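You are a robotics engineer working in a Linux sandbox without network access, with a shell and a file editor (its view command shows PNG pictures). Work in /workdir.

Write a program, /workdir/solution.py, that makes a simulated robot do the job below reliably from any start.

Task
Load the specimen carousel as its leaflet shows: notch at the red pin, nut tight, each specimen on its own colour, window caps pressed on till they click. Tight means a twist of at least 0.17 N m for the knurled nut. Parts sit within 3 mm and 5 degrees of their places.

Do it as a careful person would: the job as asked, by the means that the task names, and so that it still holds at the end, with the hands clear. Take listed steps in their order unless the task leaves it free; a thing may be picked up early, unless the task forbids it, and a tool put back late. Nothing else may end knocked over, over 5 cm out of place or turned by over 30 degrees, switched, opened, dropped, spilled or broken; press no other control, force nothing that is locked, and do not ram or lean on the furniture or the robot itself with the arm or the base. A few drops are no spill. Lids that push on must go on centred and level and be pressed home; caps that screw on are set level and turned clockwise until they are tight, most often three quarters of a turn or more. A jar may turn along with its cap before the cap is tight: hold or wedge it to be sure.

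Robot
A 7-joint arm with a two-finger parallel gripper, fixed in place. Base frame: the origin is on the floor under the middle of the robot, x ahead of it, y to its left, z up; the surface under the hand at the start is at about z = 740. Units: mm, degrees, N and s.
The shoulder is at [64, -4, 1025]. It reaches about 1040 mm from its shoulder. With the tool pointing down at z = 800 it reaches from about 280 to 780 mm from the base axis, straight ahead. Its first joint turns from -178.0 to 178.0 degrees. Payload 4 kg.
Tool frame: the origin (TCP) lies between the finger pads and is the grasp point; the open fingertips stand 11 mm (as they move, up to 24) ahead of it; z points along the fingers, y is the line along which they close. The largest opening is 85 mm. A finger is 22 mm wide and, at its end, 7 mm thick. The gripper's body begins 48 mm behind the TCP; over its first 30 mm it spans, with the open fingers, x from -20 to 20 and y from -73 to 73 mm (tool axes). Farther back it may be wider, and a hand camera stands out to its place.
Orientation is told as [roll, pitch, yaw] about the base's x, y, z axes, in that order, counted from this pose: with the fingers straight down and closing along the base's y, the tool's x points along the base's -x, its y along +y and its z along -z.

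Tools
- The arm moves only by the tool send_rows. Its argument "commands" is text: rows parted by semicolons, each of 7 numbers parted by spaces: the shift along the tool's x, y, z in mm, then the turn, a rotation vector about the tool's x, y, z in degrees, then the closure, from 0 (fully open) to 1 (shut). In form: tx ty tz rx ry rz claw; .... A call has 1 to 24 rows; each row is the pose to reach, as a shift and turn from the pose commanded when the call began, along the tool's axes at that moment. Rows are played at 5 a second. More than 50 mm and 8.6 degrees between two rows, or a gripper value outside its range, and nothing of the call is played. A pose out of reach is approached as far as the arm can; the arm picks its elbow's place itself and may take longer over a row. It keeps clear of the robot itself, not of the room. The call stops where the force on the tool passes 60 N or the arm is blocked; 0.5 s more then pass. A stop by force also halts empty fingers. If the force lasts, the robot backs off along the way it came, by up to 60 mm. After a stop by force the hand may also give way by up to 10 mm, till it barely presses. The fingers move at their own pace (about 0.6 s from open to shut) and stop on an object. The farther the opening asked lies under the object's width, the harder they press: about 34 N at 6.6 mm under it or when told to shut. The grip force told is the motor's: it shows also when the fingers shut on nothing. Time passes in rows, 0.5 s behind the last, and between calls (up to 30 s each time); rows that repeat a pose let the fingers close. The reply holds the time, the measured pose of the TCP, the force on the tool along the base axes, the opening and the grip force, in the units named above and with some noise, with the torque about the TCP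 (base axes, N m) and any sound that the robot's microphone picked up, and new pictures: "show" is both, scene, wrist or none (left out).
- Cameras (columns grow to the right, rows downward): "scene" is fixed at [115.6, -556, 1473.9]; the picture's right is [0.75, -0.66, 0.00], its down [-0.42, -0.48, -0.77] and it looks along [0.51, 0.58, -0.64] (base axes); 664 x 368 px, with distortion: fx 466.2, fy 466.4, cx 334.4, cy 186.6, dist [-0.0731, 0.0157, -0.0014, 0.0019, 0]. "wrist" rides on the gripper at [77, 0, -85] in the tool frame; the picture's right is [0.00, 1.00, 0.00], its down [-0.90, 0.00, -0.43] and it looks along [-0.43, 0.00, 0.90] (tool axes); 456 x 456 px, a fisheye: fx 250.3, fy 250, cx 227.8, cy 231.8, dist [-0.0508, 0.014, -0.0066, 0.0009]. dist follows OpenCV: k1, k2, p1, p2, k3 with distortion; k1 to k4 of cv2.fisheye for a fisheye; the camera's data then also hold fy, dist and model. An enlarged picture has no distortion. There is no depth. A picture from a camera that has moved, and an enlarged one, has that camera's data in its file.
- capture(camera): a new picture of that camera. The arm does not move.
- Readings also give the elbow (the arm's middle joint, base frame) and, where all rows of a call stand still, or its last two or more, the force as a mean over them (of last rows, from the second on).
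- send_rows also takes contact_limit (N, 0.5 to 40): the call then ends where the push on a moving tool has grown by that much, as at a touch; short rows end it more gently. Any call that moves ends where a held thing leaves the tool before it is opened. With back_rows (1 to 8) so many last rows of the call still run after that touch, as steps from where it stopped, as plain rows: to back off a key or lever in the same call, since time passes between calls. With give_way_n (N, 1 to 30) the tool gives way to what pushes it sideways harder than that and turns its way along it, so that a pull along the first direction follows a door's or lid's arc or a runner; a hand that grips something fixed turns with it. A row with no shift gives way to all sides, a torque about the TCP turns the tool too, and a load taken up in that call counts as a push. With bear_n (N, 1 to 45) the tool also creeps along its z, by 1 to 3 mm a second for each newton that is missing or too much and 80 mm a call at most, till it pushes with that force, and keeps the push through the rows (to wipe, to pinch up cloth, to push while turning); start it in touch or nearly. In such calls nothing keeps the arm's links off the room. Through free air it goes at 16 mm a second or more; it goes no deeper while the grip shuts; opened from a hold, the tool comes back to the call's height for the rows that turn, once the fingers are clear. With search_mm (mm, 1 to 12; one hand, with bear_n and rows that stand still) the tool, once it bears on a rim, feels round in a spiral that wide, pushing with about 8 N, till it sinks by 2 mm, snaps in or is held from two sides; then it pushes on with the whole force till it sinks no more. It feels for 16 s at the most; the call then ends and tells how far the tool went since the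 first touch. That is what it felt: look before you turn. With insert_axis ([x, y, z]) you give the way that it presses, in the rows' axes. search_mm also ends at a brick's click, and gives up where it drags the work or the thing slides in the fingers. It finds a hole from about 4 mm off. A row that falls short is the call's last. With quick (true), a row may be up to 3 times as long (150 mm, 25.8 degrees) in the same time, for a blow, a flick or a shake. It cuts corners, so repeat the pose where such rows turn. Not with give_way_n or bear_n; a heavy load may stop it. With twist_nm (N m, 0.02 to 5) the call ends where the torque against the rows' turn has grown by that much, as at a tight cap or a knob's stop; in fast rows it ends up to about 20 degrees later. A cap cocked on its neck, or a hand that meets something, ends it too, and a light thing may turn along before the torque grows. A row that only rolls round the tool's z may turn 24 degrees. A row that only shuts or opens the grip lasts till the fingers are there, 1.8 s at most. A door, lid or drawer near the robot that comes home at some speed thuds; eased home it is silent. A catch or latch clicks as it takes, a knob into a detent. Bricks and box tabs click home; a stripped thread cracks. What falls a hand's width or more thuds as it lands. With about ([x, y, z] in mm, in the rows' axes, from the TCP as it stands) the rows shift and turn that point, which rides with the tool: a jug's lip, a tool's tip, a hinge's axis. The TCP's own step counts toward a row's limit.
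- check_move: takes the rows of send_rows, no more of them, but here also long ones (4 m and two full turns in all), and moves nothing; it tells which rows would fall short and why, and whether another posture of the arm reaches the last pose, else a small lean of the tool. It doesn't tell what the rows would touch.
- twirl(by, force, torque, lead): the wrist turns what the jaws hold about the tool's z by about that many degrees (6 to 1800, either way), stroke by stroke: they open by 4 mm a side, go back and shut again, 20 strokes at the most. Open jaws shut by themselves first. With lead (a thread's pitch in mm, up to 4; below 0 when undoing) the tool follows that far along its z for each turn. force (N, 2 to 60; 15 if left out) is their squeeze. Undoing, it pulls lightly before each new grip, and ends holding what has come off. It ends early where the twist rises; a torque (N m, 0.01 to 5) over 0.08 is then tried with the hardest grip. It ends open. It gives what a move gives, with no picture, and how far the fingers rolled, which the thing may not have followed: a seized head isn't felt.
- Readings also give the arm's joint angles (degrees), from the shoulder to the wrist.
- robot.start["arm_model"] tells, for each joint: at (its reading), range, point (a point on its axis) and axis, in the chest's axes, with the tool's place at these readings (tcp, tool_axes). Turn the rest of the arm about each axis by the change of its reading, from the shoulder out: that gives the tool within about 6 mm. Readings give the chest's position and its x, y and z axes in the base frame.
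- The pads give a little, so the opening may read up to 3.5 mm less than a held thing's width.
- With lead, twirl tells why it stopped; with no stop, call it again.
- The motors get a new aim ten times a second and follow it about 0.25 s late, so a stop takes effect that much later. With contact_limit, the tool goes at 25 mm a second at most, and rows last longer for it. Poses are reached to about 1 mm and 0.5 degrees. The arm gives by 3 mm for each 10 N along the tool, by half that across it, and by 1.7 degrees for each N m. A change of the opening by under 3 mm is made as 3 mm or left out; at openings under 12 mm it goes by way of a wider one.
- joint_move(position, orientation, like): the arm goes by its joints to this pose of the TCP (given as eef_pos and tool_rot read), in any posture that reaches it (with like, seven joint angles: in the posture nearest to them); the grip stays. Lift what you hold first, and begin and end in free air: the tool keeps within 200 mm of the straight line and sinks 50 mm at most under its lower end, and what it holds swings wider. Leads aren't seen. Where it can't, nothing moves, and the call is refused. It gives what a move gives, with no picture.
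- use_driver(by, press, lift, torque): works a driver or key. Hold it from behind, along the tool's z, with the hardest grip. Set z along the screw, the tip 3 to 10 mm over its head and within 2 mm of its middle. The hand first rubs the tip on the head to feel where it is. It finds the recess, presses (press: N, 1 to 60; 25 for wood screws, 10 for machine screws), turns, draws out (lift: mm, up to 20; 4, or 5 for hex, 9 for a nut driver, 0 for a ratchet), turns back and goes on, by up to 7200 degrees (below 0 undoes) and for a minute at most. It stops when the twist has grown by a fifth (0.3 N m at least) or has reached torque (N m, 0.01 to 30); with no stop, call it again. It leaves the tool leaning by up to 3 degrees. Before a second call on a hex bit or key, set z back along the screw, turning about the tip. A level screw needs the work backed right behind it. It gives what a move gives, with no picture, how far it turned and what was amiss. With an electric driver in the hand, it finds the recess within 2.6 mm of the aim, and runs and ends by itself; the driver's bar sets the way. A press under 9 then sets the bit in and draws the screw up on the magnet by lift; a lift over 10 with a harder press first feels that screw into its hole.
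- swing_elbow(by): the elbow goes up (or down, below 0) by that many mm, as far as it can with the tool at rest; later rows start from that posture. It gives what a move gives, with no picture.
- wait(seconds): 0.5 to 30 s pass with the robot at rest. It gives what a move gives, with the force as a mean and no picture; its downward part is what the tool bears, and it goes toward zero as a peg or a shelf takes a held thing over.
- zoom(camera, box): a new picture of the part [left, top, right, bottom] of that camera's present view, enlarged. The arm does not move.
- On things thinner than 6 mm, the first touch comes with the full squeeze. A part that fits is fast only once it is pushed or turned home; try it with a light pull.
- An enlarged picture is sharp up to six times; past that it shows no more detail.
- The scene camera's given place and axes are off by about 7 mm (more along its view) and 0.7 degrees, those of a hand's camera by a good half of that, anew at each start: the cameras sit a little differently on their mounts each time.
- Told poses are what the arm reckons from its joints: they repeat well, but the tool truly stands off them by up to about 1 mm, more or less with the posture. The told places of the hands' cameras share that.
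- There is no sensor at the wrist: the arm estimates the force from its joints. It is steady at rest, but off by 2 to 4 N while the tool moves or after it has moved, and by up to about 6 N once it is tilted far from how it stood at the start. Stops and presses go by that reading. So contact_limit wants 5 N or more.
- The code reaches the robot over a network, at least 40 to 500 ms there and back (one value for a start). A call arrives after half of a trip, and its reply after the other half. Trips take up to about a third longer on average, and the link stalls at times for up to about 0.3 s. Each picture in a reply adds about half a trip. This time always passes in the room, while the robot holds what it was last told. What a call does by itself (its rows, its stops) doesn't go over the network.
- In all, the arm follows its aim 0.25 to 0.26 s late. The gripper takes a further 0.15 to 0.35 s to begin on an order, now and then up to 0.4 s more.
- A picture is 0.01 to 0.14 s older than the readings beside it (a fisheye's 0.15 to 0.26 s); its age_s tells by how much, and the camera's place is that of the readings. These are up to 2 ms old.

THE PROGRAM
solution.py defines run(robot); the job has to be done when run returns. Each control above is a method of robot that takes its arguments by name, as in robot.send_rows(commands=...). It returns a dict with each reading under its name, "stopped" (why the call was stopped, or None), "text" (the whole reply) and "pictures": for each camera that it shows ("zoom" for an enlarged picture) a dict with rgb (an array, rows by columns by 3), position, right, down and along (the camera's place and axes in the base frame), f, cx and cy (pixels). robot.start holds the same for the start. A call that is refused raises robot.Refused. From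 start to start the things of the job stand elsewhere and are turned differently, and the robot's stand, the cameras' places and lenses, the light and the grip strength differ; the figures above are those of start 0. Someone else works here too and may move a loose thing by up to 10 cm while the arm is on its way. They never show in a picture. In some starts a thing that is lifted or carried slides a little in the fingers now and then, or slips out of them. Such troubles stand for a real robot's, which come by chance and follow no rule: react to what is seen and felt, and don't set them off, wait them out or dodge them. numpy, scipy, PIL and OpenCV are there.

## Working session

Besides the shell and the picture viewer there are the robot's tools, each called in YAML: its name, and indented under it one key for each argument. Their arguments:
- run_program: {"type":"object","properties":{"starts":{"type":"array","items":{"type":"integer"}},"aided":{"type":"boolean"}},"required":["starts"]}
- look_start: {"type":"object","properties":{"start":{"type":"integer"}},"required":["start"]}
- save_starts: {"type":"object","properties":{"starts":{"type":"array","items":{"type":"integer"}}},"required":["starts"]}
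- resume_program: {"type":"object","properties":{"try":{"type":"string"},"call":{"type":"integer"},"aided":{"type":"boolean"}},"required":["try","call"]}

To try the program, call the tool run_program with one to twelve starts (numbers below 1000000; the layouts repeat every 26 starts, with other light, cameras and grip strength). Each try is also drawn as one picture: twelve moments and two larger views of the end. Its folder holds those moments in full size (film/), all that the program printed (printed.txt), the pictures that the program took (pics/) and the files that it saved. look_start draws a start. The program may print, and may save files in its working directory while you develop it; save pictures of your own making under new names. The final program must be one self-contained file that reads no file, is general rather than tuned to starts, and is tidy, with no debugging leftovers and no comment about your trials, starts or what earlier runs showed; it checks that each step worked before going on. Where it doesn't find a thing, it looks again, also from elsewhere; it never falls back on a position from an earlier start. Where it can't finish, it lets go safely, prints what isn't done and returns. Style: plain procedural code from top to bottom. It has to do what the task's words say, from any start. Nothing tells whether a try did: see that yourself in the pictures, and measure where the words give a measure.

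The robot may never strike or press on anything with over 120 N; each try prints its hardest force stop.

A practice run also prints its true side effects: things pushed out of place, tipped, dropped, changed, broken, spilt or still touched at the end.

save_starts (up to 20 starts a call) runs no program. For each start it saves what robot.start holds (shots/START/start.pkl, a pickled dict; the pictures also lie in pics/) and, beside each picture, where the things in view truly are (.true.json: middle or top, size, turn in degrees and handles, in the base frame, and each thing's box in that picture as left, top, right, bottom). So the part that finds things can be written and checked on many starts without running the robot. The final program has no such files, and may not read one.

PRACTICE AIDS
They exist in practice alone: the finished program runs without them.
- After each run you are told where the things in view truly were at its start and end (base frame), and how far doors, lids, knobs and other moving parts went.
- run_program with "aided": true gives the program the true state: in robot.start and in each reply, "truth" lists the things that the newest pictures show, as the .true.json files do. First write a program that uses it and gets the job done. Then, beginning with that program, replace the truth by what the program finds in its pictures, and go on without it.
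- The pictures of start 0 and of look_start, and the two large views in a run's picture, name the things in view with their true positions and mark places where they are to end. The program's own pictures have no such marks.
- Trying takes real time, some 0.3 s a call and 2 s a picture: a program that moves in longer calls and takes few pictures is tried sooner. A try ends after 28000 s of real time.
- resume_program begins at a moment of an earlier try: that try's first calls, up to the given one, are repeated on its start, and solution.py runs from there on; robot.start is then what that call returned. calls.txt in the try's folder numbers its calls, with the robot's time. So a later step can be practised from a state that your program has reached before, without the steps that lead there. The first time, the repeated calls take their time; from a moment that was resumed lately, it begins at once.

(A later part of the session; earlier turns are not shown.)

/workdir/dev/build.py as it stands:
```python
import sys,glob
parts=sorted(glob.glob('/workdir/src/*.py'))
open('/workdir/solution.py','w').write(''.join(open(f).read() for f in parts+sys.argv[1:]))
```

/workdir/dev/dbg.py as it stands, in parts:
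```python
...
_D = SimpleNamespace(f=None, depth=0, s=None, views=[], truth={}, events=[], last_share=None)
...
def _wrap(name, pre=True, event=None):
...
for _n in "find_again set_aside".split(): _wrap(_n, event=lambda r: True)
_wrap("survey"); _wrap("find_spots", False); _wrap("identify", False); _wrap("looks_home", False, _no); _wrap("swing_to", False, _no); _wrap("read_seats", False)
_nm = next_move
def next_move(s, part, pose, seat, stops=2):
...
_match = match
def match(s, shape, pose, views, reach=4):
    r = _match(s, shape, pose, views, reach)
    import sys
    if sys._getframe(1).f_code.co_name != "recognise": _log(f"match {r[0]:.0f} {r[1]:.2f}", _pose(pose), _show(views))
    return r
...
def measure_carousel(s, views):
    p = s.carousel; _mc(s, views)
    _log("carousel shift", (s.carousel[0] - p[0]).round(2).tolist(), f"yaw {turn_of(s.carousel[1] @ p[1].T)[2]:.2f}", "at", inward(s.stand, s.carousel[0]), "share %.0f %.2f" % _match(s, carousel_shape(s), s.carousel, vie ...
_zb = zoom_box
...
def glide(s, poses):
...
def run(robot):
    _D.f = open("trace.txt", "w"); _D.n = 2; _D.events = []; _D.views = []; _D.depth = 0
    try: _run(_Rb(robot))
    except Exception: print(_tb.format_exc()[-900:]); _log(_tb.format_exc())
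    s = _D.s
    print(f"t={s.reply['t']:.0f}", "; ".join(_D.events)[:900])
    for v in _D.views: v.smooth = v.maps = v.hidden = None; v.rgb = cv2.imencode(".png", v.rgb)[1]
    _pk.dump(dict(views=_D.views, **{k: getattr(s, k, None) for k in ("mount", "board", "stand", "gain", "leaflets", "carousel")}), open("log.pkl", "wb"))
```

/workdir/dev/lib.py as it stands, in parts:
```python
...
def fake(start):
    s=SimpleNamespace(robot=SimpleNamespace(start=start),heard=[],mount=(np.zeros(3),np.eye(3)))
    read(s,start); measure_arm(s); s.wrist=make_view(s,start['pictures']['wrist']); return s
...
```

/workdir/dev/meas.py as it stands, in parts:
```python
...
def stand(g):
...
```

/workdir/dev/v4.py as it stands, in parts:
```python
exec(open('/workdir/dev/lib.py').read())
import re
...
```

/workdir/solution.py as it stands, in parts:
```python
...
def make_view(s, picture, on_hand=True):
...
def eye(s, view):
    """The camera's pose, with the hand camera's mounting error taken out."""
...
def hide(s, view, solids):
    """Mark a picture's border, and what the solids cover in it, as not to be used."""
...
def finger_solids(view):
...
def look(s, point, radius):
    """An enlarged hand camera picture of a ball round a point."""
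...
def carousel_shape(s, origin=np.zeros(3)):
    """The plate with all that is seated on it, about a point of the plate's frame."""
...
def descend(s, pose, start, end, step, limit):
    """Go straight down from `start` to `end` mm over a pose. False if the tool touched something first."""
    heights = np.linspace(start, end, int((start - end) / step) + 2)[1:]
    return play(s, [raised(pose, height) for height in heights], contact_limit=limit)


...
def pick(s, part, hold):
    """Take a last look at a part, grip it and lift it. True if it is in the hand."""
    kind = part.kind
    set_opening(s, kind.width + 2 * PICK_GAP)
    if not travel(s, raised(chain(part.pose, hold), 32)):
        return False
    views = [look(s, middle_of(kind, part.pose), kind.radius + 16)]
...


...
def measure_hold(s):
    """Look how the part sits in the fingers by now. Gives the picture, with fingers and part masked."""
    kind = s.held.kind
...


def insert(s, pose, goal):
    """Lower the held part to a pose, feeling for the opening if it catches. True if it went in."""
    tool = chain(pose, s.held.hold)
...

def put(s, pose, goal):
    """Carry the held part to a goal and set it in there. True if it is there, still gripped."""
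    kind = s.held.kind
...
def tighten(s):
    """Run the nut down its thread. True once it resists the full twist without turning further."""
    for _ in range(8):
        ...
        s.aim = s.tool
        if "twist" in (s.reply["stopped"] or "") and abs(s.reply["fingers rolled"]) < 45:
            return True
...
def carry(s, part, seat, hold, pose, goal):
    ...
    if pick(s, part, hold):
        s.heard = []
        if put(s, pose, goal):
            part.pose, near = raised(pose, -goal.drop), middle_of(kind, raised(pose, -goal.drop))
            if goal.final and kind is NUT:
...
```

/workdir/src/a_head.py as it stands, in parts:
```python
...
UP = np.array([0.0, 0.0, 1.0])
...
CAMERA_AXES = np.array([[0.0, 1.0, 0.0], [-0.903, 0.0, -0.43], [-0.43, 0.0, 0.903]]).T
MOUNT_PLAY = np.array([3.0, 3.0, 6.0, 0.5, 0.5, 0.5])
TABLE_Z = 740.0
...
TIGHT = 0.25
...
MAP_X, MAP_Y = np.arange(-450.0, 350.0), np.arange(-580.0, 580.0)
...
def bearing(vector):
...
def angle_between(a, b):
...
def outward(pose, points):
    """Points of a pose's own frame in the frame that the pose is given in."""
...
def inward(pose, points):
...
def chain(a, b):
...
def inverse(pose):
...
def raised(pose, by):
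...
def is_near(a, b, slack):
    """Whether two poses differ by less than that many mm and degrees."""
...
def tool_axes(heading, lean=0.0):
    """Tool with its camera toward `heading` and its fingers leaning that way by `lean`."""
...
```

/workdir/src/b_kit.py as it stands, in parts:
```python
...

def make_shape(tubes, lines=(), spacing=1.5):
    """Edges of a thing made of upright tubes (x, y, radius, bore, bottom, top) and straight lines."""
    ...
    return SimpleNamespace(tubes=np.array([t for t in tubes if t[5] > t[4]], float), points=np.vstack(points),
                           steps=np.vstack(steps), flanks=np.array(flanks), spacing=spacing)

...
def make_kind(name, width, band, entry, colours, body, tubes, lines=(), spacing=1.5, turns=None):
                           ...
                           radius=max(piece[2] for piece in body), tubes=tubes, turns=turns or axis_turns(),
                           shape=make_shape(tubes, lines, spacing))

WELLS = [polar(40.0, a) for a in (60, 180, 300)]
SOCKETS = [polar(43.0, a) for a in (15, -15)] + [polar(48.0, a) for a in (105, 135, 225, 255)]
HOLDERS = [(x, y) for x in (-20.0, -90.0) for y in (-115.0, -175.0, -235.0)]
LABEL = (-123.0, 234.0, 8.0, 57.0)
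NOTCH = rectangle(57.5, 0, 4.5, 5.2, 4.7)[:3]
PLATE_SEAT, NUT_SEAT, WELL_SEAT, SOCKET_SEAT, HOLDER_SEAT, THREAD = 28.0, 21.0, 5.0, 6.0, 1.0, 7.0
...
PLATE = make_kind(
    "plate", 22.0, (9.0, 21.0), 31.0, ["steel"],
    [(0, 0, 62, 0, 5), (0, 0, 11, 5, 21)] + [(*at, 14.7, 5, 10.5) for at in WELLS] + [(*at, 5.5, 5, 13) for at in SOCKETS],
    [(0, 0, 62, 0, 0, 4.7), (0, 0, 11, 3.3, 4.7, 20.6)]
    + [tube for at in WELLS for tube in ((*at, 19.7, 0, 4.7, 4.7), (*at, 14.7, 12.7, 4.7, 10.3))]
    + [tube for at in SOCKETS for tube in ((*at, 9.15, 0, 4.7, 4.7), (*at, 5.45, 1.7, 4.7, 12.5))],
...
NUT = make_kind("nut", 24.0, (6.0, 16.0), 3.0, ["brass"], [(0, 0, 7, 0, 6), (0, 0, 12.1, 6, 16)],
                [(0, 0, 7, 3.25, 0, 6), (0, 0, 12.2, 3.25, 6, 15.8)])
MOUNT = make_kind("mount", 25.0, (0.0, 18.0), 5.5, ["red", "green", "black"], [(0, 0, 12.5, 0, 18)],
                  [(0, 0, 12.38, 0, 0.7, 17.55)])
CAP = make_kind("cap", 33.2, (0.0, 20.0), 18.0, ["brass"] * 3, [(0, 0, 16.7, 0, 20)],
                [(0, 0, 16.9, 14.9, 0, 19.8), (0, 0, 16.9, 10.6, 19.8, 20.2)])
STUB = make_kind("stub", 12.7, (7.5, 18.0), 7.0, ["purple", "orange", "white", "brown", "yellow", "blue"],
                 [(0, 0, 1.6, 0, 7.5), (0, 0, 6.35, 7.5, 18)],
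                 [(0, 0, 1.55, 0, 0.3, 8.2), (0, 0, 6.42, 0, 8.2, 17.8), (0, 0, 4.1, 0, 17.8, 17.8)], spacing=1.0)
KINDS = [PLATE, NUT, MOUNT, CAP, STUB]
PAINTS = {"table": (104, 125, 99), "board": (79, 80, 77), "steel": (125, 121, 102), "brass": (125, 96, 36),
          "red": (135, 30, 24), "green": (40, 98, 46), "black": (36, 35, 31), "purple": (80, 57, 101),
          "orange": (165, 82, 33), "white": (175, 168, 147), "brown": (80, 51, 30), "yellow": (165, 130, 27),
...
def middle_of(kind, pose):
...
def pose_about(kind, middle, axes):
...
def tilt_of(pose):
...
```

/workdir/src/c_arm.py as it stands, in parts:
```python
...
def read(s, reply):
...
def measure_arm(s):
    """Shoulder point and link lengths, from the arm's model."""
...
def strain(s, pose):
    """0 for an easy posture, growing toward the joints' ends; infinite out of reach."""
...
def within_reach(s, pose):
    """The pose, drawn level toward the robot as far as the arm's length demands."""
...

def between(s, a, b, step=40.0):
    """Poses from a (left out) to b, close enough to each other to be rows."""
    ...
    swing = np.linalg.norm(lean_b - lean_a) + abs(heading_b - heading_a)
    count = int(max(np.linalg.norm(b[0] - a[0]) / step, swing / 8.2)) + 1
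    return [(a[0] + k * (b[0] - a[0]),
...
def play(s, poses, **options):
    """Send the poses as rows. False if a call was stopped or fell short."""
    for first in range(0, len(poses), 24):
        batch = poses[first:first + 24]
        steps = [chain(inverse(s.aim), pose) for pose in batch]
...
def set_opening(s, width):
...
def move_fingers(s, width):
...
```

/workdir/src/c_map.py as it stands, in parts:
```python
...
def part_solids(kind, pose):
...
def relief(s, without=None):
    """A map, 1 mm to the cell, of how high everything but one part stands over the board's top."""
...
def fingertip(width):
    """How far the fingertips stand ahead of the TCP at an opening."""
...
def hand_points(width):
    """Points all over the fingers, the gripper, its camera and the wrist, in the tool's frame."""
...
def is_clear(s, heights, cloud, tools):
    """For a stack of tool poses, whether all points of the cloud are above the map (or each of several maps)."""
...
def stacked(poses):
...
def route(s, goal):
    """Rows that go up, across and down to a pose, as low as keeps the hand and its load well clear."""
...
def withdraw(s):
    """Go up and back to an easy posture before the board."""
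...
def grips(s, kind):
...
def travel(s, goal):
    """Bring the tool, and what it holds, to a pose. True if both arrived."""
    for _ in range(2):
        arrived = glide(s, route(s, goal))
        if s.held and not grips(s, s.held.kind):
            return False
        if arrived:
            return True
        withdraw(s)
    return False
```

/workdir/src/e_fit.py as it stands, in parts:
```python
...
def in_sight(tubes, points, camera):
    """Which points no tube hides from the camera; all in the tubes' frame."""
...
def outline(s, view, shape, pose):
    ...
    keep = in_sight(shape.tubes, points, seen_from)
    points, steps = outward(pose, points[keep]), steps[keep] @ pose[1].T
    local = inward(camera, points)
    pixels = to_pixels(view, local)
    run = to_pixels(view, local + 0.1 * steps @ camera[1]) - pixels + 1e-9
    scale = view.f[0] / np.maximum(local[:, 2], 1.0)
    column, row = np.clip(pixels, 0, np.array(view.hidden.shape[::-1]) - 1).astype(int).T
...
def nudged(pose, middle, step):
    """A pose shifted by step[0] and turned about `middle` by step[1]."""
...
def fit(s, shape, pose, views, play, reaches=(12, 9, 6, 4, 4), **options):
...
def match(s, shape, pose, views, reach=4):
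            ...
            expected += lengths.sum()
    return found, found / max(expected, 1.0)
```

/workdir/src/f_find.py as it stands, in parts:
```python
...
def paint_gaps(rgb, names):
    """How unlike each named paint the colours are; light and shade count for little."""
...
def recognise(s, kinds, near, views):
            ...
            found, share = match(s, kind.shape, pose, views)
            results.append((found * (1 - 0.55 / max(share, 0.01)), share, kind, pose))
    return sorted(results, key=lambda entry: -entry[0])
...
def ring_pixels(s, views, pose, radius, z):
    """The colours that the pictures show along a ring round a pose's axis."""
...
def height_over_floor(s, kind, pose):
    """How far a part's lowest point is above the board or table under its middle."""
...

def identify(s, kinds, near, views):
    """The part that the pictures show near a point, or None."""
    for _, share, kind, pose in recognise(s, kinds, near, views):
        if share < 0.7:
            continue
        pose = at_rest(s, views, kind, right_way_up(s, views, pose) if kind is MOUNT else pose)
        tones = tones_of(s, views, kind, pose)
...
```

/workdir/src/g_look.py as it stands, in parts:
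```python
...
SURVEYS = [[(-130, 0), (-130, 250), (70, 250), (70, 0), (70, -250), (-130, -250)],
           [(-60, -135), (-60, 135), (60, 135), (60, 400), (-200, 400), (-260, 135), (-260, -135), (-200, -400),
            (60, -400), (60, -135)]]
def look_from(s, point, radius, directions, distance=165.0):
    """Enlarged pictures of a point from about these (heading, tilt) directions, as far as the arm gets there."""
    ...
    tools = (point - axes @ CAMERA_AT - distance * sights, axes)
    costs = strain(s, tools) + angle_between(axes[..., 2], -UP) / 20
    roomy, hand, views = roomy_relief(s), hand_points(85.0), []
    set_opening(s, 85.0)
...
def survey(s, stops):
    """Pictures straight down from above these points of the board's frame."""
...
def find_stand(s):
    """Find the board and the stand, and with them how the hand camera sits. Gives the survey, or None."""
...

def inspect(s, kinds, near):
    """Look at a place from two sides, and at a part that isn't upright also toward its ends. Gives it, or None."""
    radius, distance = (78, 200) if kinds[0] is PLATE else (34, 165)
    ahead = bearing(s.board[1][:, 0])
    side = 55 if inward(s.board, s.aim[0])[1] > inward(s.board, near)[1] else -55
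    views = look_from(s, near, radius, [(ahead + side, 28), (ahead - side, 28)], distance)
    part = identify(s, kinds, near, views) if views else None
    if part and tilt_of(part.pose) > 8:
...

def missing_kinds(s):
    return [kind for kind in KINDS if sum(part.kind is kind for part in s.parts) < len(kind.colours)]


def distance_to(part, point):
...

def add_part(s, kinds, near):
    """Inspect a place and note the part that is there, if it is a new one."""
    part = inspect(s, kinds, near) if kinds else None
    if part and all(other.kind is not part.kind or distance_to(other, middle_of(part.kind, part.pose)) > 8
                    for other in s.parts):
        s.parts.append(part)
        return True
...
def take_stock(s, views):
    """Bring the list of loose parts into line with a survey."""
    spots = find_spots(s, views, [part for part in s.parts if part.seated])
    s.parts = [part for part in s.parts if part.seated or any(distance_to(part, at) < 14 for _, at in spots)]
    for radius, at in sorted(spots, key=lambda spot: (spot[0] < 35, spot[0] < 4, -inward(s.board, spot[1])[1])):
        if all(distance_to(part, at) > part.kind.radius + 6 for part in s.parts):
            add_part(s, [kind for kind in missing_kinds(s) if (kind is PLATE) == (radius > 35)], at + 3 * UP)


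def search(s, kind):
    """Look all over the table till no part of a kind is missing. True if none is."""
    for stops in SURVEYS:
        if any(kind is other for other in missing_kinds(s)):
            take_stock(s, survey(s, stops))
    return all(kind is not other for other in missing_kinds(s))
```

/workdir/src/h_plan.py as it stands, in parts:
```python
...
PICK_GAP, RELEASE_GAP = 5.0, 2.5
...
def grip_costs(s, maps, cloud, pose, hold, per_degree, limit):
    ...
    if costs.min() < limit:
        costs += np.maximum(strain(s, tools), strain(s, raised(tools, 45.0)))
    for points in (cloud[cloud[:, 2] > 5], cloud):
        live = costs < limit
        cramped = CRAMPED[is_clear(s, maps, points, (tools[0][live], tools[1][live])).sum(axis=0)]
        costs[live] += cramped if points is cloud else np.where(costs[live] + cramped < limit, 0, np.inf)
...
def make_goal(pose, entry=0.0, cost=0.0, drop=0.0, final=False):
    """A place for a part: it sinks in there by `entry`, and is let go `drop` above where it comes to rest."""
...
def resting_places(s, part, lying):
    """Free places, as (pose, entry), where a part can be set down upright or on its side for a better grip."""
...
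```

View /workdir/pics/car.png

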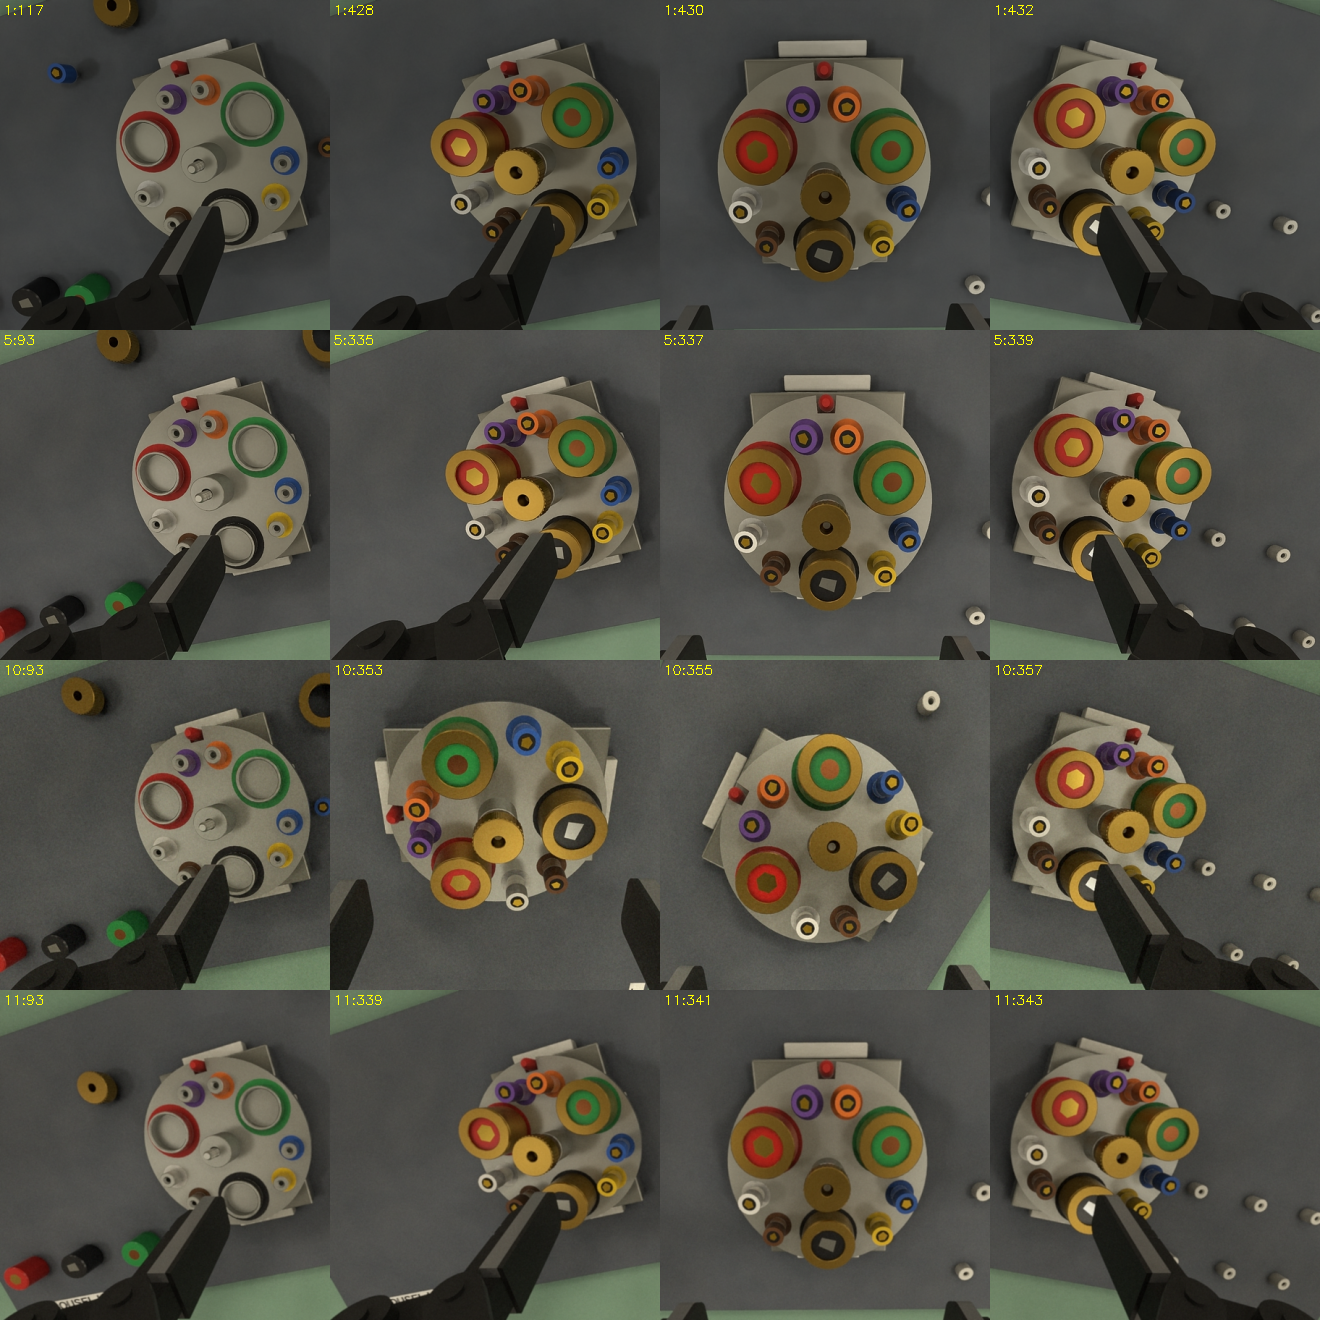

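```bash
cd /workdir && cp -r src dev/src_009 && python - <<'E'
import re
def sub(f,a,b,n=1):
    t=open(f).read(); assert t.count(a)>=1,(f,a); open(f,'w').write(t.replace(a,b) if n==0 else t.replace(a,b,n))
sub('src/a_head.py','MOUNT_PLAY = np.array([3.0, 3.0, 6.0, 0.5, 0.5, 0.5])','MOUNT_PLAY = np.array([4.0, 4.0, 8.0, 0.5, 0.5, 0.5])')
# rows are subdivided in play
sub('src/c_arm.py','''    """Send the poses as rows. False if a call was stopped or fell short."""
''','''    """Send the poses as rows. False if a call was stopped or fell short."""
    poses = [row for a, b in zip([s.aim] + poses, poses) for row in between(s, a, b, 48.0, 8.4)]
''')
sub('src/c_arm.py','def between(s, a, b, step=40.0):','def between(s, a, b, step=40.0, twist=8.2):')
sub('src/c_arm.py','swing / 8.2)) + 1','swing / twist)) + 1')
# screens
sub('src/b_kit.py','def make_shape(tubes, lines=(), spacing=1.5):','def make_shape(tubes, lines=(), spacing=1.5, loose=False):')
sub('src/b_kit.py','flanks=np.array(flanks), spacing=spacing)','flanks=np.array(flanks), spacing=spacing, loose=loose)')
sub('src/b_kit.py','shape=make_shape(tubes, lines, spacing))','shape=make_shape(tubes, lines, spacing, True))')
sub('src/e_fit.py','''    points, steps = outward(pose, points[keep]), steps[keep] @ pose[1].T
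''','''    points, steps = outward(pose, points[keep]), steps[keep] @ pose[1].T
    if shape.loose and (tubes := seated_tubes(s)):
        keep = in_sight(np.array([t for t in tubes if t[5] > t[4]]), inward(s.carousel, points), inward(s.carousel, camera[0]))
        points, steps = points[keep], steps[keep]
''')
sub('src/g_look.py','''    costs = strain(s, tools) + angle_between(axes[..., 2], -UP) / 20
''','''    costs = strain(s, tools) + angle_between(axes[..., 2], -UP) / 20 + (radius > 40) * 10 * np.abs(rays[:, 1])
''')
E
cat > src/i_seat.py <<'E'

# ---------------------------------------------------------------- the carousel

def make_seats(kind, places, z, colours):
    return [SimpleNamespace(kind=kind, at=np.array([x, y, z]), colour=colour, part=None, fast=kind.name not in FASTENED)
            for (x, y), colour in zip(places, colours)]


def read_seats(s, views):
    """The seats on the plate, with the colours that are painted round them."""
    def colours(kind, places, radius):
        rings = [ring_pixels(s, views, chain(s.carousel, ([x, y, 0], np.eye(3))), radius, 4.7) for x, y in places]
        return linear_sum_assignment([np.percentile(paint_gaps(rgb * s.gain, kind.colours), 35, axis=0)
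                                      for rgb in rings])[1]

    return (make_seats(NUT, [(0, 0)], NUT_SEAT, [0])
            + make_seats(MOUNT, WELLS, WELL_SEAT, colours(MOUNT, WELLS, 17.3))
            + make_seats(CAP, WELLS, WELL_SEAT, range(3))
            + make_seats(STUB, SOCKETS, SOCKET_SEAT, colours(STUB, SOCKETS, 7.5)))


def seat_pose(s, seat):
    return outward(s.carousel, seat.at), s.carousel[1]


def occupy(s, seat, part):
    seat.part, part.seated, part.pose = part, True, seat_pose(s, seat)


def vacate(seat):
    part, seat.part = seat.part, None
    part.seated = False
    return part


def seated_tubes(s):
    return [(x + dx, y + dy, radius, bore, bottom + dz, top + dz) for seat in s.seats if seat.part
            for dx, dy, dz in [seat.at] for x, y, radius, bore, bottom, top in seat.kind.tubes]


def measure_carousel(s, views):
    """Follow the plate and all that is seated on it: the stand has some play on the board."""
    level = raised(s.carousel, s.stand[0][2] + PLATE_SEAT - s.carousel[0][2])
    s.carousel = fit(s, make_shape(seated_tubes(s), NOTCH, 2.0), level, views, [1, 1, 0.03, 0, 0, 1], (9, 6, 4, 4))
    for seat in s.seats:
        if seat.part:
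            occupy(s, seat, seat.part)


def is_home(s, seat, pose):
    """Whether a part at this pose sits in the seat."""
    home = raised(s.stand, PLATE_SEAT) if seat.kind is PLATE else seat_pose(s, seat)
    return (np.linalg.norm(middle_of(seat.kind, pose) - middle_of(seat.kind, home)) < 2.0 and tilt_of(pose) < 4.5
            and (seat.kind is not PLATE or angle_between(pose[1][:, 0], home[1][:, 0]) < 3.5))


def looks_home(s, seat, views):
    """Whether the pictures show a part in a seat that isn't yet counted as filled."""
    pose = fit(s, seat.kind.shape, seat_pose(s, seat), views, [1, 1, 2, 1, 1, 1], (9, 6, 4, 4))
    return match(s, seat.kind.shape, pose, views)[1] > 0.65 and is_home(s, seat, pose)


def view_carousel(s):
    ahead = bearing(s.board[1][:, 0])
    return look_from(s, outward(s.carousel, 15 * UP), 78, [(ahead - 90, 28), (ahead, 10), (ahead + 90, 28)], 195)


def view_seat(s, seat):
    if seat.kind is PLATE or seat.kind is NUT:
        return view_carousel(s)
    heading = bearing(s.tool[1][:, 0])
    return look_from(s, middle_of(seat.kind, seat_pose(s, seat)), 40, [(heading - 55, 26), (heading + 55, 26)])

E
cat > src/j_hand.py <<'E'

# ---------------------------------------------------------------- handling parts

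def descend(s, pose, start, end, step, limit):
    """Go straight down from `start` to `end` mm over a pose. False if the tool touched something first."""
    heights = np.linspace(start, end, int((start - end) / step) + 2)[1:]
    return play(s, [raised(pose, height) for height in heights], contact_limit=limit)


def rise(s, by):
    rows = [within_reach(s, pose) for pose in between(s, s.aim, raised(s.aim, by), 12.0)]
    for _ in range(2):
        if glide(s, rows + rows[-1:]) or s.held:
            break
        rows = rows[-1:]


def release(s):
    move_fingers(s, s.held.kind.width + 2 * RELEASE_GAP)
    s.held = None


def pose_in_hand(s):
    return chain(s.tool, inverse(s.held.hold))


def still_held(s):
    """Whether the part is in the fingers. If it has slipped out, it is noted as being where that was felt."""
    if s.held and not grips(s, s.held.kind):
        s.held.pose, s.held = pose_in_hand(s), None
    return bool(s.held)


def pick(s, part, hold):
    """Take a last look at a part, grip it and lift it. True if it is in the hand."""
    kind = part.kind
    set_opening(s, kind.width + 2 * PICK_GAP)
    if not travel(s, raised(chain(part.pose, hold), 32)):
        s.failed.append(chain(part.pose, hold))
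        return False
    views = [look(s, middle_of(kind, part.pose), kind.radius + 16)]
    seen = fit(s, kind.shape, part.pose, views, [3, 3, 0.05, 0, 0, 3], span=6)
    if match(s, kind.shape, seen, views)[1] < 0.6 or not is_near(seen, part.pose, 3.0):
        s.failed.append(chain(part.pose, hold))
        return False
    grip = chain(seen, hold)
    free = descend(s, grip, 32, 12, 5, 10)
    s.aim = s.tool
    if free and descend(s, grip, 12, 0, 3, 8):
        move_fingers(s, 0.0)
        if grips(s, kind):
            part.hold = chain(hold, (inward(grip, s.tool[0]) * [1, 0, 1], np.eye(3)))
            s.held = part
        else:
            move_fingers(s, kind.width + 2 * PICK_GAP)
    if not s.held:
        s.failed.append(grip)
    rise(s, 30)
    return still_held(s)


def measure_hold(s):
    """Look how the part sits in the fingers by now. Gives the picture, with fingers and part masked."""
    kind, expected, axes = s.held.kind, pose_in_hand(s), s.tool[1]
    middle = middle_of(kind, expected)
    views = [hide(s, look(s, middle, max(42, kind.radius)), [])]
    slid = [fit(s, kind.shape, nudged(expected, middle, [0 * UP, pitch * axes[:, 1]]), views, [3, 0.6, 3, 0, 6, 2],
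                span=8, axes=axes) for pitch in (0, -15, 15, -30, 30)]
    seen = max(slid, key=lambda pose: merit(*match(s, kind.shape, pose, views)))
    if np.linalg.norm(middle_of(kind, seen) - middle) < 2.5 and angle_between(seen[1][:, 2], expected[1][:, 2]) < 7:
        pitch = 1.0 if kind is PLATE else 0.1
        seen = fit(s, kind.shape, expected, views, [0.7, 0.6, 0.05, 0, pitch, 2], span=4, axes=axes)
    s.held.hold = chain(inverse(seen), s.tool)
    return hide(s, views[0], finger_solids(views[0]) + part_solids(kind, seen))


def insert(s, pose, goal):
    """Lower the held part to a pose, feeling for the opening if it catches. True if it went in."""
    tool = chain(pose, s.held.hold)
    if not glide(s, [raised(tool, goal.entry + 7)] + [raised(tool, goal.entry + 3)] * 2):
        return False
    if descend(s, tool, goal.entry + 3, 0.0 if goal.drop else -2.5, 1.5, 7):
        glide(s, [raised(s.aim, s.tool[0][2] - s.aim[0][2])])
    if goal.entry and grips(s, s.held.kind) and s.tool[0][2] - tool[0][2] > 2.0 + (s.held.kind is CAP):
        play(s, [s.aim] * 8, bear_n=14, search_mm=4, insert_axis=(-UP @ s.aim[1]).round(4).tolist())
        s.aim = s.tool
        if not s.reply["stopped"]:
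            glide(s, [raised(s.aim, 0.45 * max(s.reply["force"][2], 0.0))])
    return s.tool[0][2] - tool[0][2] < (max(0.5 * goal.entry, 2.5) if goal.entry else 5.0)


def has_room(s, tool):
    """Whether the arm reaches a pose and the hand, with its fingers on the held part, fits there."""
    hand = hand_points(s.held.kind.width + RELEASE_GAP)
    return np.isfinite(strain(s, tool)) and is_clear(s, relief(s, s.held) - 2.0, hand, stacked([tool]))[0]


def put(s, pose, goal):
    """Carry the held part to a goal and set it in there. True if it is there, still gripped."""
    for _ in range(3):
        if not travel(s, raised(chain(pose, s.held.hold), goal.entry + 12)):
            break
        view = measure_hold(s)
        if goal.final and s.held.kind is not PLATE:
            on_plate = inward(s.carousel, pose[0])
            measure_carousel(s, [view])
            pose = (outward(s.carousel, on_plate), pose[1])
        if not has_room(s, chain(pose, s.held.hold)):
            break
        done = insert(s, pose, goal)
        if done or not still_held(s):
            return still_held(s)
        rise(s, goal.entry + 12)
    return False


def set_aside(s):
    """Put the held part down, just as it hangs, where there is room, and let go."""
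    part = s.held
    for (at, _), _ in resting_places(s, part, True):
        if still_held(s):
            pose = pose_about(part.kind, at, pose_in_hand(s)[1])
            pose = raised(pose, -height_over_floor(s, part.kind, pose))
            drop = max(0.0, pose[0][2] + 2 - outward(chain(pose, part.hold), hand_points(s.opening))[:, 2].min())
            if put(s, raised(pose, drop), make_goal(pose, drop=drop)):
                break
    if still_held(s):
        part.pose = pose_in_hand(s)
        release(s)
        rise(s, 30)


def tighten(s):
    """Run the nut down its thread. True once it resists the full twist without turning further."""
    for _ in range(8):
        read(s, s.robot.twirl(by=1800, force=15, torque=TIGHT, lead=1.0))
        s.aim = s.tool
        if "twist" in (s.reply["stopped"] or "") and abs(s.reply["fingers rolled"]) < 45:
            return True
    return False


def clicked(s):
    """Whether a click was heard since this was last asked."""
    heard, s.heard = s.heard, []
    return any(word in line for line in heard for word in ("snap", "click"))


def press(s, seat):
    """Push a cap home with both fingertips on its rim. True if it clicks."""
    at = seat_pose(s, seat)[0]
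    tool = min([(at + (CAP.height + fingertip(22.0)) * UP, tool_axes(bearing(at - s.carousel[0]) + side))
                for side in (0, 180)], key=lambda pose: strain(s, pose))
    set_opening(s, 22.0)
    for force in (30, 45, 45):
        if travel(s, raised(tool, 12)):
            descend(s, tool, 12, -3, 2, 6)
            play(s, [s.aim] * 10, bear_n=force)
            s.aim = s.tool
            rise(s, 45)
            if clicked(s):
                return True
    return False

E
cat > src/k_main.py <<'E'

# ---------------------------------------------------------------- the job

def find_again(s, part, sure=False):
    """Find a part anew, first below where it was last known. Unless that is `sure`, all else is looked at too."""
    s.parts = [other for other in s.parts if other is not part]
    found = add_part(s, [part.kind], landing(s, part.kind, middle_of(part.kind, part.pose)))
    if not (found and sure):
        take_stock(s, survey(s, SURVEYS[0]))
        search(s, part.kind)


def carry(s, part, seat, hold, pose, goal):
    """One move of a part, to its seat or to a resting place, with a look at how it went."""
    placed = pick(s, part, hold) and put(s, pose, goal)
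    if placed:
        part.pose = raised(pose, -goal.drop)
        if goal.final and part.kind.name in FASTENED:
            seat.fast = tighten(s) if part.kind is NUT else clicked(s)
        release(s)
        rise(s, 30)
    elif still_held(s):
        set_aside(s)
    if not (placed and goal.final and confirm(s, part, seat)):
        find_again(s, part, placed and not goal.final)


def confirm(s, part, seat):
    """Finish a part's seating and check it. True if it sits home."""
    part.pose = seat_pose(s, seat)
    if part.kind is NUT:
        withdraw(s)
    if part.kind is CAP and not seat.fast:
        seat.fast = press(s, seat)
    views = view_seat(s, seat)
    if not looks_home(s, seat, views):
        return False
    occupy(s, seat, part)
    measure_carousel(s, views)
    if part.kind is PLATE:
        s.seats = [seat] + read_seats(s, views)
    return True


def pairings(s, kind):
    """The loose parts of a kind, each with the open seat of its colour; upright ones first."""
    parts = [part for part in s.parts if part.kind is kind and not part.seated]
    seats = [seat for seat in s.seats if seat.kind is kind and not seat.part]
    gaps = [[part.tones[seat.colour] + distance_to(part, seat_pose(s, seat)[0]) / 1e4 for seat in seats] for part in parts]
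    pairs = [(parts[i], seats[j]) for i, j in zip(*linear_sum_assignment(gaps))] if parts else []
    return sorted(pairs, key=lambda pair: (tilt_of(pair[0].pose) > 8, pair[1].colour))


def advance(s, kind):
    """Make one move toward having the parts of a kind seated. False if there is none to make."""
    if not pairings(s, kind):
        search(s, kind)
    for part, seat in pairings(s, kind):
        if is_home(s, seat, part.pose) and confirm(s, part, seat):
            return True
        _, hold, pose, goal = next_move(s, part, part.pose, raised(seat_pose(s, seat), THREAD * (kind is NUT)))
        if goal:
            carry(s, part, seat, hold, pose, goal)
            return True
    return False


def fill(s, kind):
    """Bring all parts of a kind to their seats. True if they are there."""
    for _ in range(10 + 4 * len(kind.colours)):
        if all(seat.part for seat in s.seats if seat.kind is kind) or not advance(s, kind):
            break
    return all(seat.part for seat in s.seats if seat.kind is kind)


def final_check(s):
    """Look at the loaded carousel, and take up again what doesn't sit home. True if all does."""
    views = view_carousel(s)
    measure_carousel(s, views)
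    for seat in [seat for seat in s.seats if seat.kind is CAP or seat.kind is STUB]:
        part = vacate(seat)
        if looks_home(s, seat, views):
            occupy(s, seat, part)
        else:
            find_again(s, part)
    return all(seat.part for seat in s.seats)


def load_carousel(s):
    """Do the leaflet's steps in their order. Gives what isn't done."""
    views = find_stand(s)
    if not views:
        return ["the stand was not found, so nothing is loaded"]
    s.carousel = raised(s.stand, PLATE_SEAT)
    s.seats = make_seats(PLATE, [(0, 0)], 0.0, [0])
    take_stock(s, views)
    for kind in KINDS:
        search(s, kind)
    for _ in range(3):
        for kind in KINDS:
            if not fill(s, kind):
                return [f"a {kind.name} is not in its seat, and the steps after it are left out"]
        if final_check(s):
            return [f"a {seat.kind.name} is not fast" for seat in s.seats if not seat.fast]
    return ["not all parts sit home"]


def run(robot):
    s = SimpleNamespace(robot=robot, heard=[], claw=0.0, held=None, parts=[], seats=[], failed=[])
    read(s, robot.start)
    s.aim, s.wrist = s.tool, make_view(s, robot.start["pictures"]["wrist"])
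    measure_arm(s)
    undone = load_carousel(s)
    withdraw(s)
    print("Not done: " + "; ".join(undone) if undone else "The carousel is loaded.")
E
python - <<'E'
def sub(f,a,b):
    f='/workdir/'+f; t=open(f).read(); assert t.count(a)==1,(f,a,t.count(a)); open(f,'w').write(t.replace(a,b))
sub('src/b_kit.py','KINDS = [PLATE, NUT, MOUNT, CAP, STUB]\n','KINDS = [PLATE, NUT, MOUNT, CAP, STUB]\nFASTENED = ("nut", "cap")\n')
sub('src/e_fit.py','''    return found, found / max(expected, 1.0)
''','''    return found, found / max(expected, 1.0)


def merit(found, share):
    """Confirmed edges count for a pose, and missing ones against it."""
    return found * (1 - 0.55 / max(share, 0.01))
''')
sub('src/f_find.py','results.append((found * (1 - 0.55 / max(share, 0.01)), share, kind, pose))','results.append((merit(found, share), share, kind, pose))')
sub('src/f_find.py','''        if share < 0.7:
            continue
''','''        if share < 0.7 or kind is STUB and is_buried(s, outward(pose, np.mean(kind.band) * UP)):
            continue
''')
sub('src/f_find.py','''def identify(s, kinds, near, views):''','''def is_buried(s, point):
    """Whether a point lies inside a holder or an empty socket, which look much like a white stub."""
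    pegs = [outward(s.board, [x, y, 4.0]) for x, y in HOLDERS]
    pegs += [outward(s.carousel, seat.at + 3 * UP) for seat in s.seats if seat.kind is STUB]
    return np.linalg.norm(pegs - point, axis=1).min() < 5.0


def identify(s, kinds, near, views):''')
sub('src/g_look.py','''def search(s, kind):
    """Look all over the table till no part of a kind is missing. True if none is."""
    for stops in SURVEYS:
        if any(kind is other for other in missing_kinds(s)):
            take_stock(s, survey(s, stops))
    return all(kind is not other for other in missing_kinds(s))
''','''def landing(s, kind, point, heights=None):
    """About where the middle of a part comes to rest if it falls from a point."""
    x, y, z = inward(s.board, point)
    heights = relief(s) if heights is None else heights
    floor = heights[np.abs(MAP_X - x).argmin(), np.abs(MAP_Y - y).argmin()]
    return outward(s.board, [x, y, min(z, floor + kind.height / 2)])


def comb(s, kind, places, views):
    """Try a kind's shape at each of these places, for parts that the colours don't give away."""
    heights = relief(s)
    for place in places:
        part = is_missing(s, kind) and identify(s, [kind], landing(s, kind, raised((place, None), 60)[0], heights), views)
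        if part and is_new(s, part):
            add_part(s, [kind], middle_of(kind, part.pose))


def search(s, kind):
    """Look on the stand, at the holders and all over the table till no part of a kind is missing."""
    grid = [(x, y, 0) for x in range(-78, 79, 13) for y in range(-78, 79, 13) if np.hypot(x, y) < 84]
    if is_missing(s, kind):
        comb(s, kind, outward(s.stand, grid), view_carousel(s))
    for x, y in HOLDERS + [(LABEL[0], LABEL[1] + along) for along in (-40, 0, 40)]:
        if is_missing(s, kind) and kind is STUB:
            views = view_place(s, outward(s.board, [x, y, 8]), 34, 165)
            comb(s, kind, outward(s.board, [(x + dx, y + dy, 0) for dx, dy, _ in grid if np.hypot(dx, dy) < 20]), views)
    for stops in SURVEYS[::-1]:
        if is_missing(s, kind):
            take_stock(s, survey(s, stops))
''')
sub('src/g_look.py','''def inspect(s, kinds, near):
    """Look at a place from two sides, and at a part that isn't upright also toward its ends. Gives it, or None."""
    radius, distance = (78, 200) if kinds[0] is PLATE else (34, 165)
    ahead = bearing(s.board[1][:, 0])
    side = 55 if inward(s.board, s.aim[0])[1] > inward(s.board, near)[1] else -55
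    views = look_from(s, near, radius, [(ahead + side, 28), (ahead - side, 28)], distance)
''','''def view_place(s, near, radius, distance):
    ahead = bearing(s.board[1][:, 0])
    side = 55 if inward(s.board, s.aim[0])[1] > inward(s.board, near)[1] else -55
    return look_from(s, near, radius, [(ahead + side, 28), (ahead - side, 28)], distance)


def inspect(s, kinds, near):
    """Look at a place from two sides, and at a part that isn't upright also toward its ends. Gives it, or None."""
    radius, distance = (78, 200) if kinds[0] is PLATE else (34, 165)
    views = view_place(s, near, radius, distance)
''')
sub('src/g_look.py','''def missing_kinds(s):
    return [kind for kind in KINDS if sum(part.kind is kind for part in s.parts) < len(kind.colours)]
''','''def is_missing(s, kind):
    return sum(part.kind is kind for part in s.parts) < len(kind.colours)
''')
sub('src/g_look.py','''def add_part(s, kinds, near):''','''def is_new(s, part):
    middle = middle_of(part.kind, part.pose)
    return all(other.kind is not part.kind or distance_to(other, middle) > 8 for other in s.parts)


def add_part(s, kinds, near):''')
sub('src/g_look.py','''    if part and all(other.kind is not part.kind or distance_to(other, middle_of(part.kind, part.pose)) > 8
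                    for other in s.parts):
''','''    if part and is_new(s, part):
''')
sub('src/g_look.py','''    s.parts = [part for part in s.parts if part.seated or any(distance_to(part, at) < 14 for _, at in spots)]
''','''    for part in [part for part in s.parts if not part.seated and all(distance_to(part, at) > 14 for _, at in spots)]:
        s.parts = [other for other in s.parts if other is not part]
        add_part(s, [part.kind], middle_of(part.kind, part.pose))
''')
sub('src/g_look.py','''            add_part(s, [kind for kind in missing_kinds(s) if (kind is PLATE) == (radius > 35)], at + 3 * UP)''',
'''            add_part(s, [kind for kind in KINDS if is_missing(s, kind) and (kind is PLATE) == (radius > 35)], at + 3 * UP)''')
sub('src/g_look.py',"landing(s, kind, raised((place, None), 60)[0], heights)","landing(s, kind, place + 60 * UP, heights)")
sub('src/h_plan.py','''        costs += np.maximum(strain(s, tools), strain(s, raised(tools, 45.0)))
''','''        costs += np.maximum(strain(s, tools), strain(s, raised(tools, 45.0)))
        for at, axes in s.failed:
            costs += 3.0 * (np.linalg.norm(tools[0] - at, axis=1) < 5) * (np.abs(tools[1][..., 1] @ axes[:, 1]) > 0.93)
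''')
sub('src/c_map.py','''    for _ in range(2):
        arrived = glide(s, route(s, goal))
        if s.held and not grips(s, s.held.kind):
            return False
        if arrived:
            return True
''','''    for _ in range(2):
        arrived = glide(s, route(s, goal))
        if s.held and not grips(s, s.held.kind):
            return False
        if arrived:
            return True
''')
sub('dev/dbg.py','''"share %.0f %.2f" % _match(s, carousel_shape(s), s.carousel, views))''','''"share %.0f %.2f" % _match(s, make_shape(seated_tubes(s), NOTCH, 2.0), s.carousel, views))''')
sub('dev/dbg.py','''if sys._getframe(1).f_code.co_name != "recognise":''','''if sys._getframe(1).f_code.co_name not in ("recognise", "<lambda>"):''')
sub('dev/dbg.py','''_wrap("identify", False); ''','''_wrap("comb"); _wrap("has_room", False, _no); ''')
sub('dev/dbg.py','''print(f"t={s.reply['t']:.0f}", "; ".join(_D.events)[:900])''','''print(f"t={s.reply['t']:.0f}", "; ".join(_D.events).replace("stopped in row", "row").replace("; the commanded pose is", "").replace("the held thing left the tool", "left")[:900])''')
sub('dev/lib.py',"heard=[],mount=","heard=[],seats=[],failed=[],held=None,parts=[],mount=")
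E
python dev/build.py && python -m pyflakes solution.py; python -c "import solution"; python --version; awk 'length>120' solution.py | wc -l
```

```text
Python 3.13.15
6
python3.13: No module named pyflakes
```

```bash
cd /workdir && cat > dev/sub.py <<'E'
def sub(f,a,b):
    f='/workdir/'+f; t=open(f).read(); assert t.count(a)==1,(f,a,t.count(a)); open(f,'w').write(t.replace(a,b))
E
python - <<'E'
exec(open('/workdir/dev/sub.py').read())
sub('src/j_hand.py','''    """Whether the arm reaches a pose and the hand, with its fingers on the held part, fits there."""
    hand = hand_points(s.held.kind.width + RELEASE_GAP)
    return np.isfinite(strain(s, tool)) and is_clear(s, relief(s, s.held) - 2.0, hand, stacked([tool]))[0]
''','''    """Whether the hand, with its fingers on the held part, fits in at a pose."""
    return is_clear(s, relief(s, s.held) - 2.0, hand_points(s.held.kind.width + RELEASE_GAP), stacked([tool]))[0]
''')
sub('src/k_main.py','''    placed = pick(s, part, hold) and put(s, pose, goal)
''','''    s.heard = []
    placed = pick(s, part, hold) and put(s, pose, goal)
''')
sub('src/g_look.py','''    """Look on the stand, at the holders and all over the table till no part of a kind is missing."""
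''','''    """Look all over the table, on the stand and at the holders till no part of a kind is missing."""
    if is_missing(s, kind):
        take_stock(s, survey(s, SURVEYS[1]))
''')
sub('src/g_look.py','''    for stops in SURVEYS[::-1]:
        if is_missing(s, kind):
            take_stock(s, survey(s, stops))
''','''    if is_missing(s, kind):
        take_stock(s, survey(s, SURVEYS[0]))
''')
E
rm -rf runs/00[2-7]*/pics runs/008*/pics runs/010*/pics; python dev/build.py dev/dbg.py && python -c "import solution"
```

```text
(no output)
```

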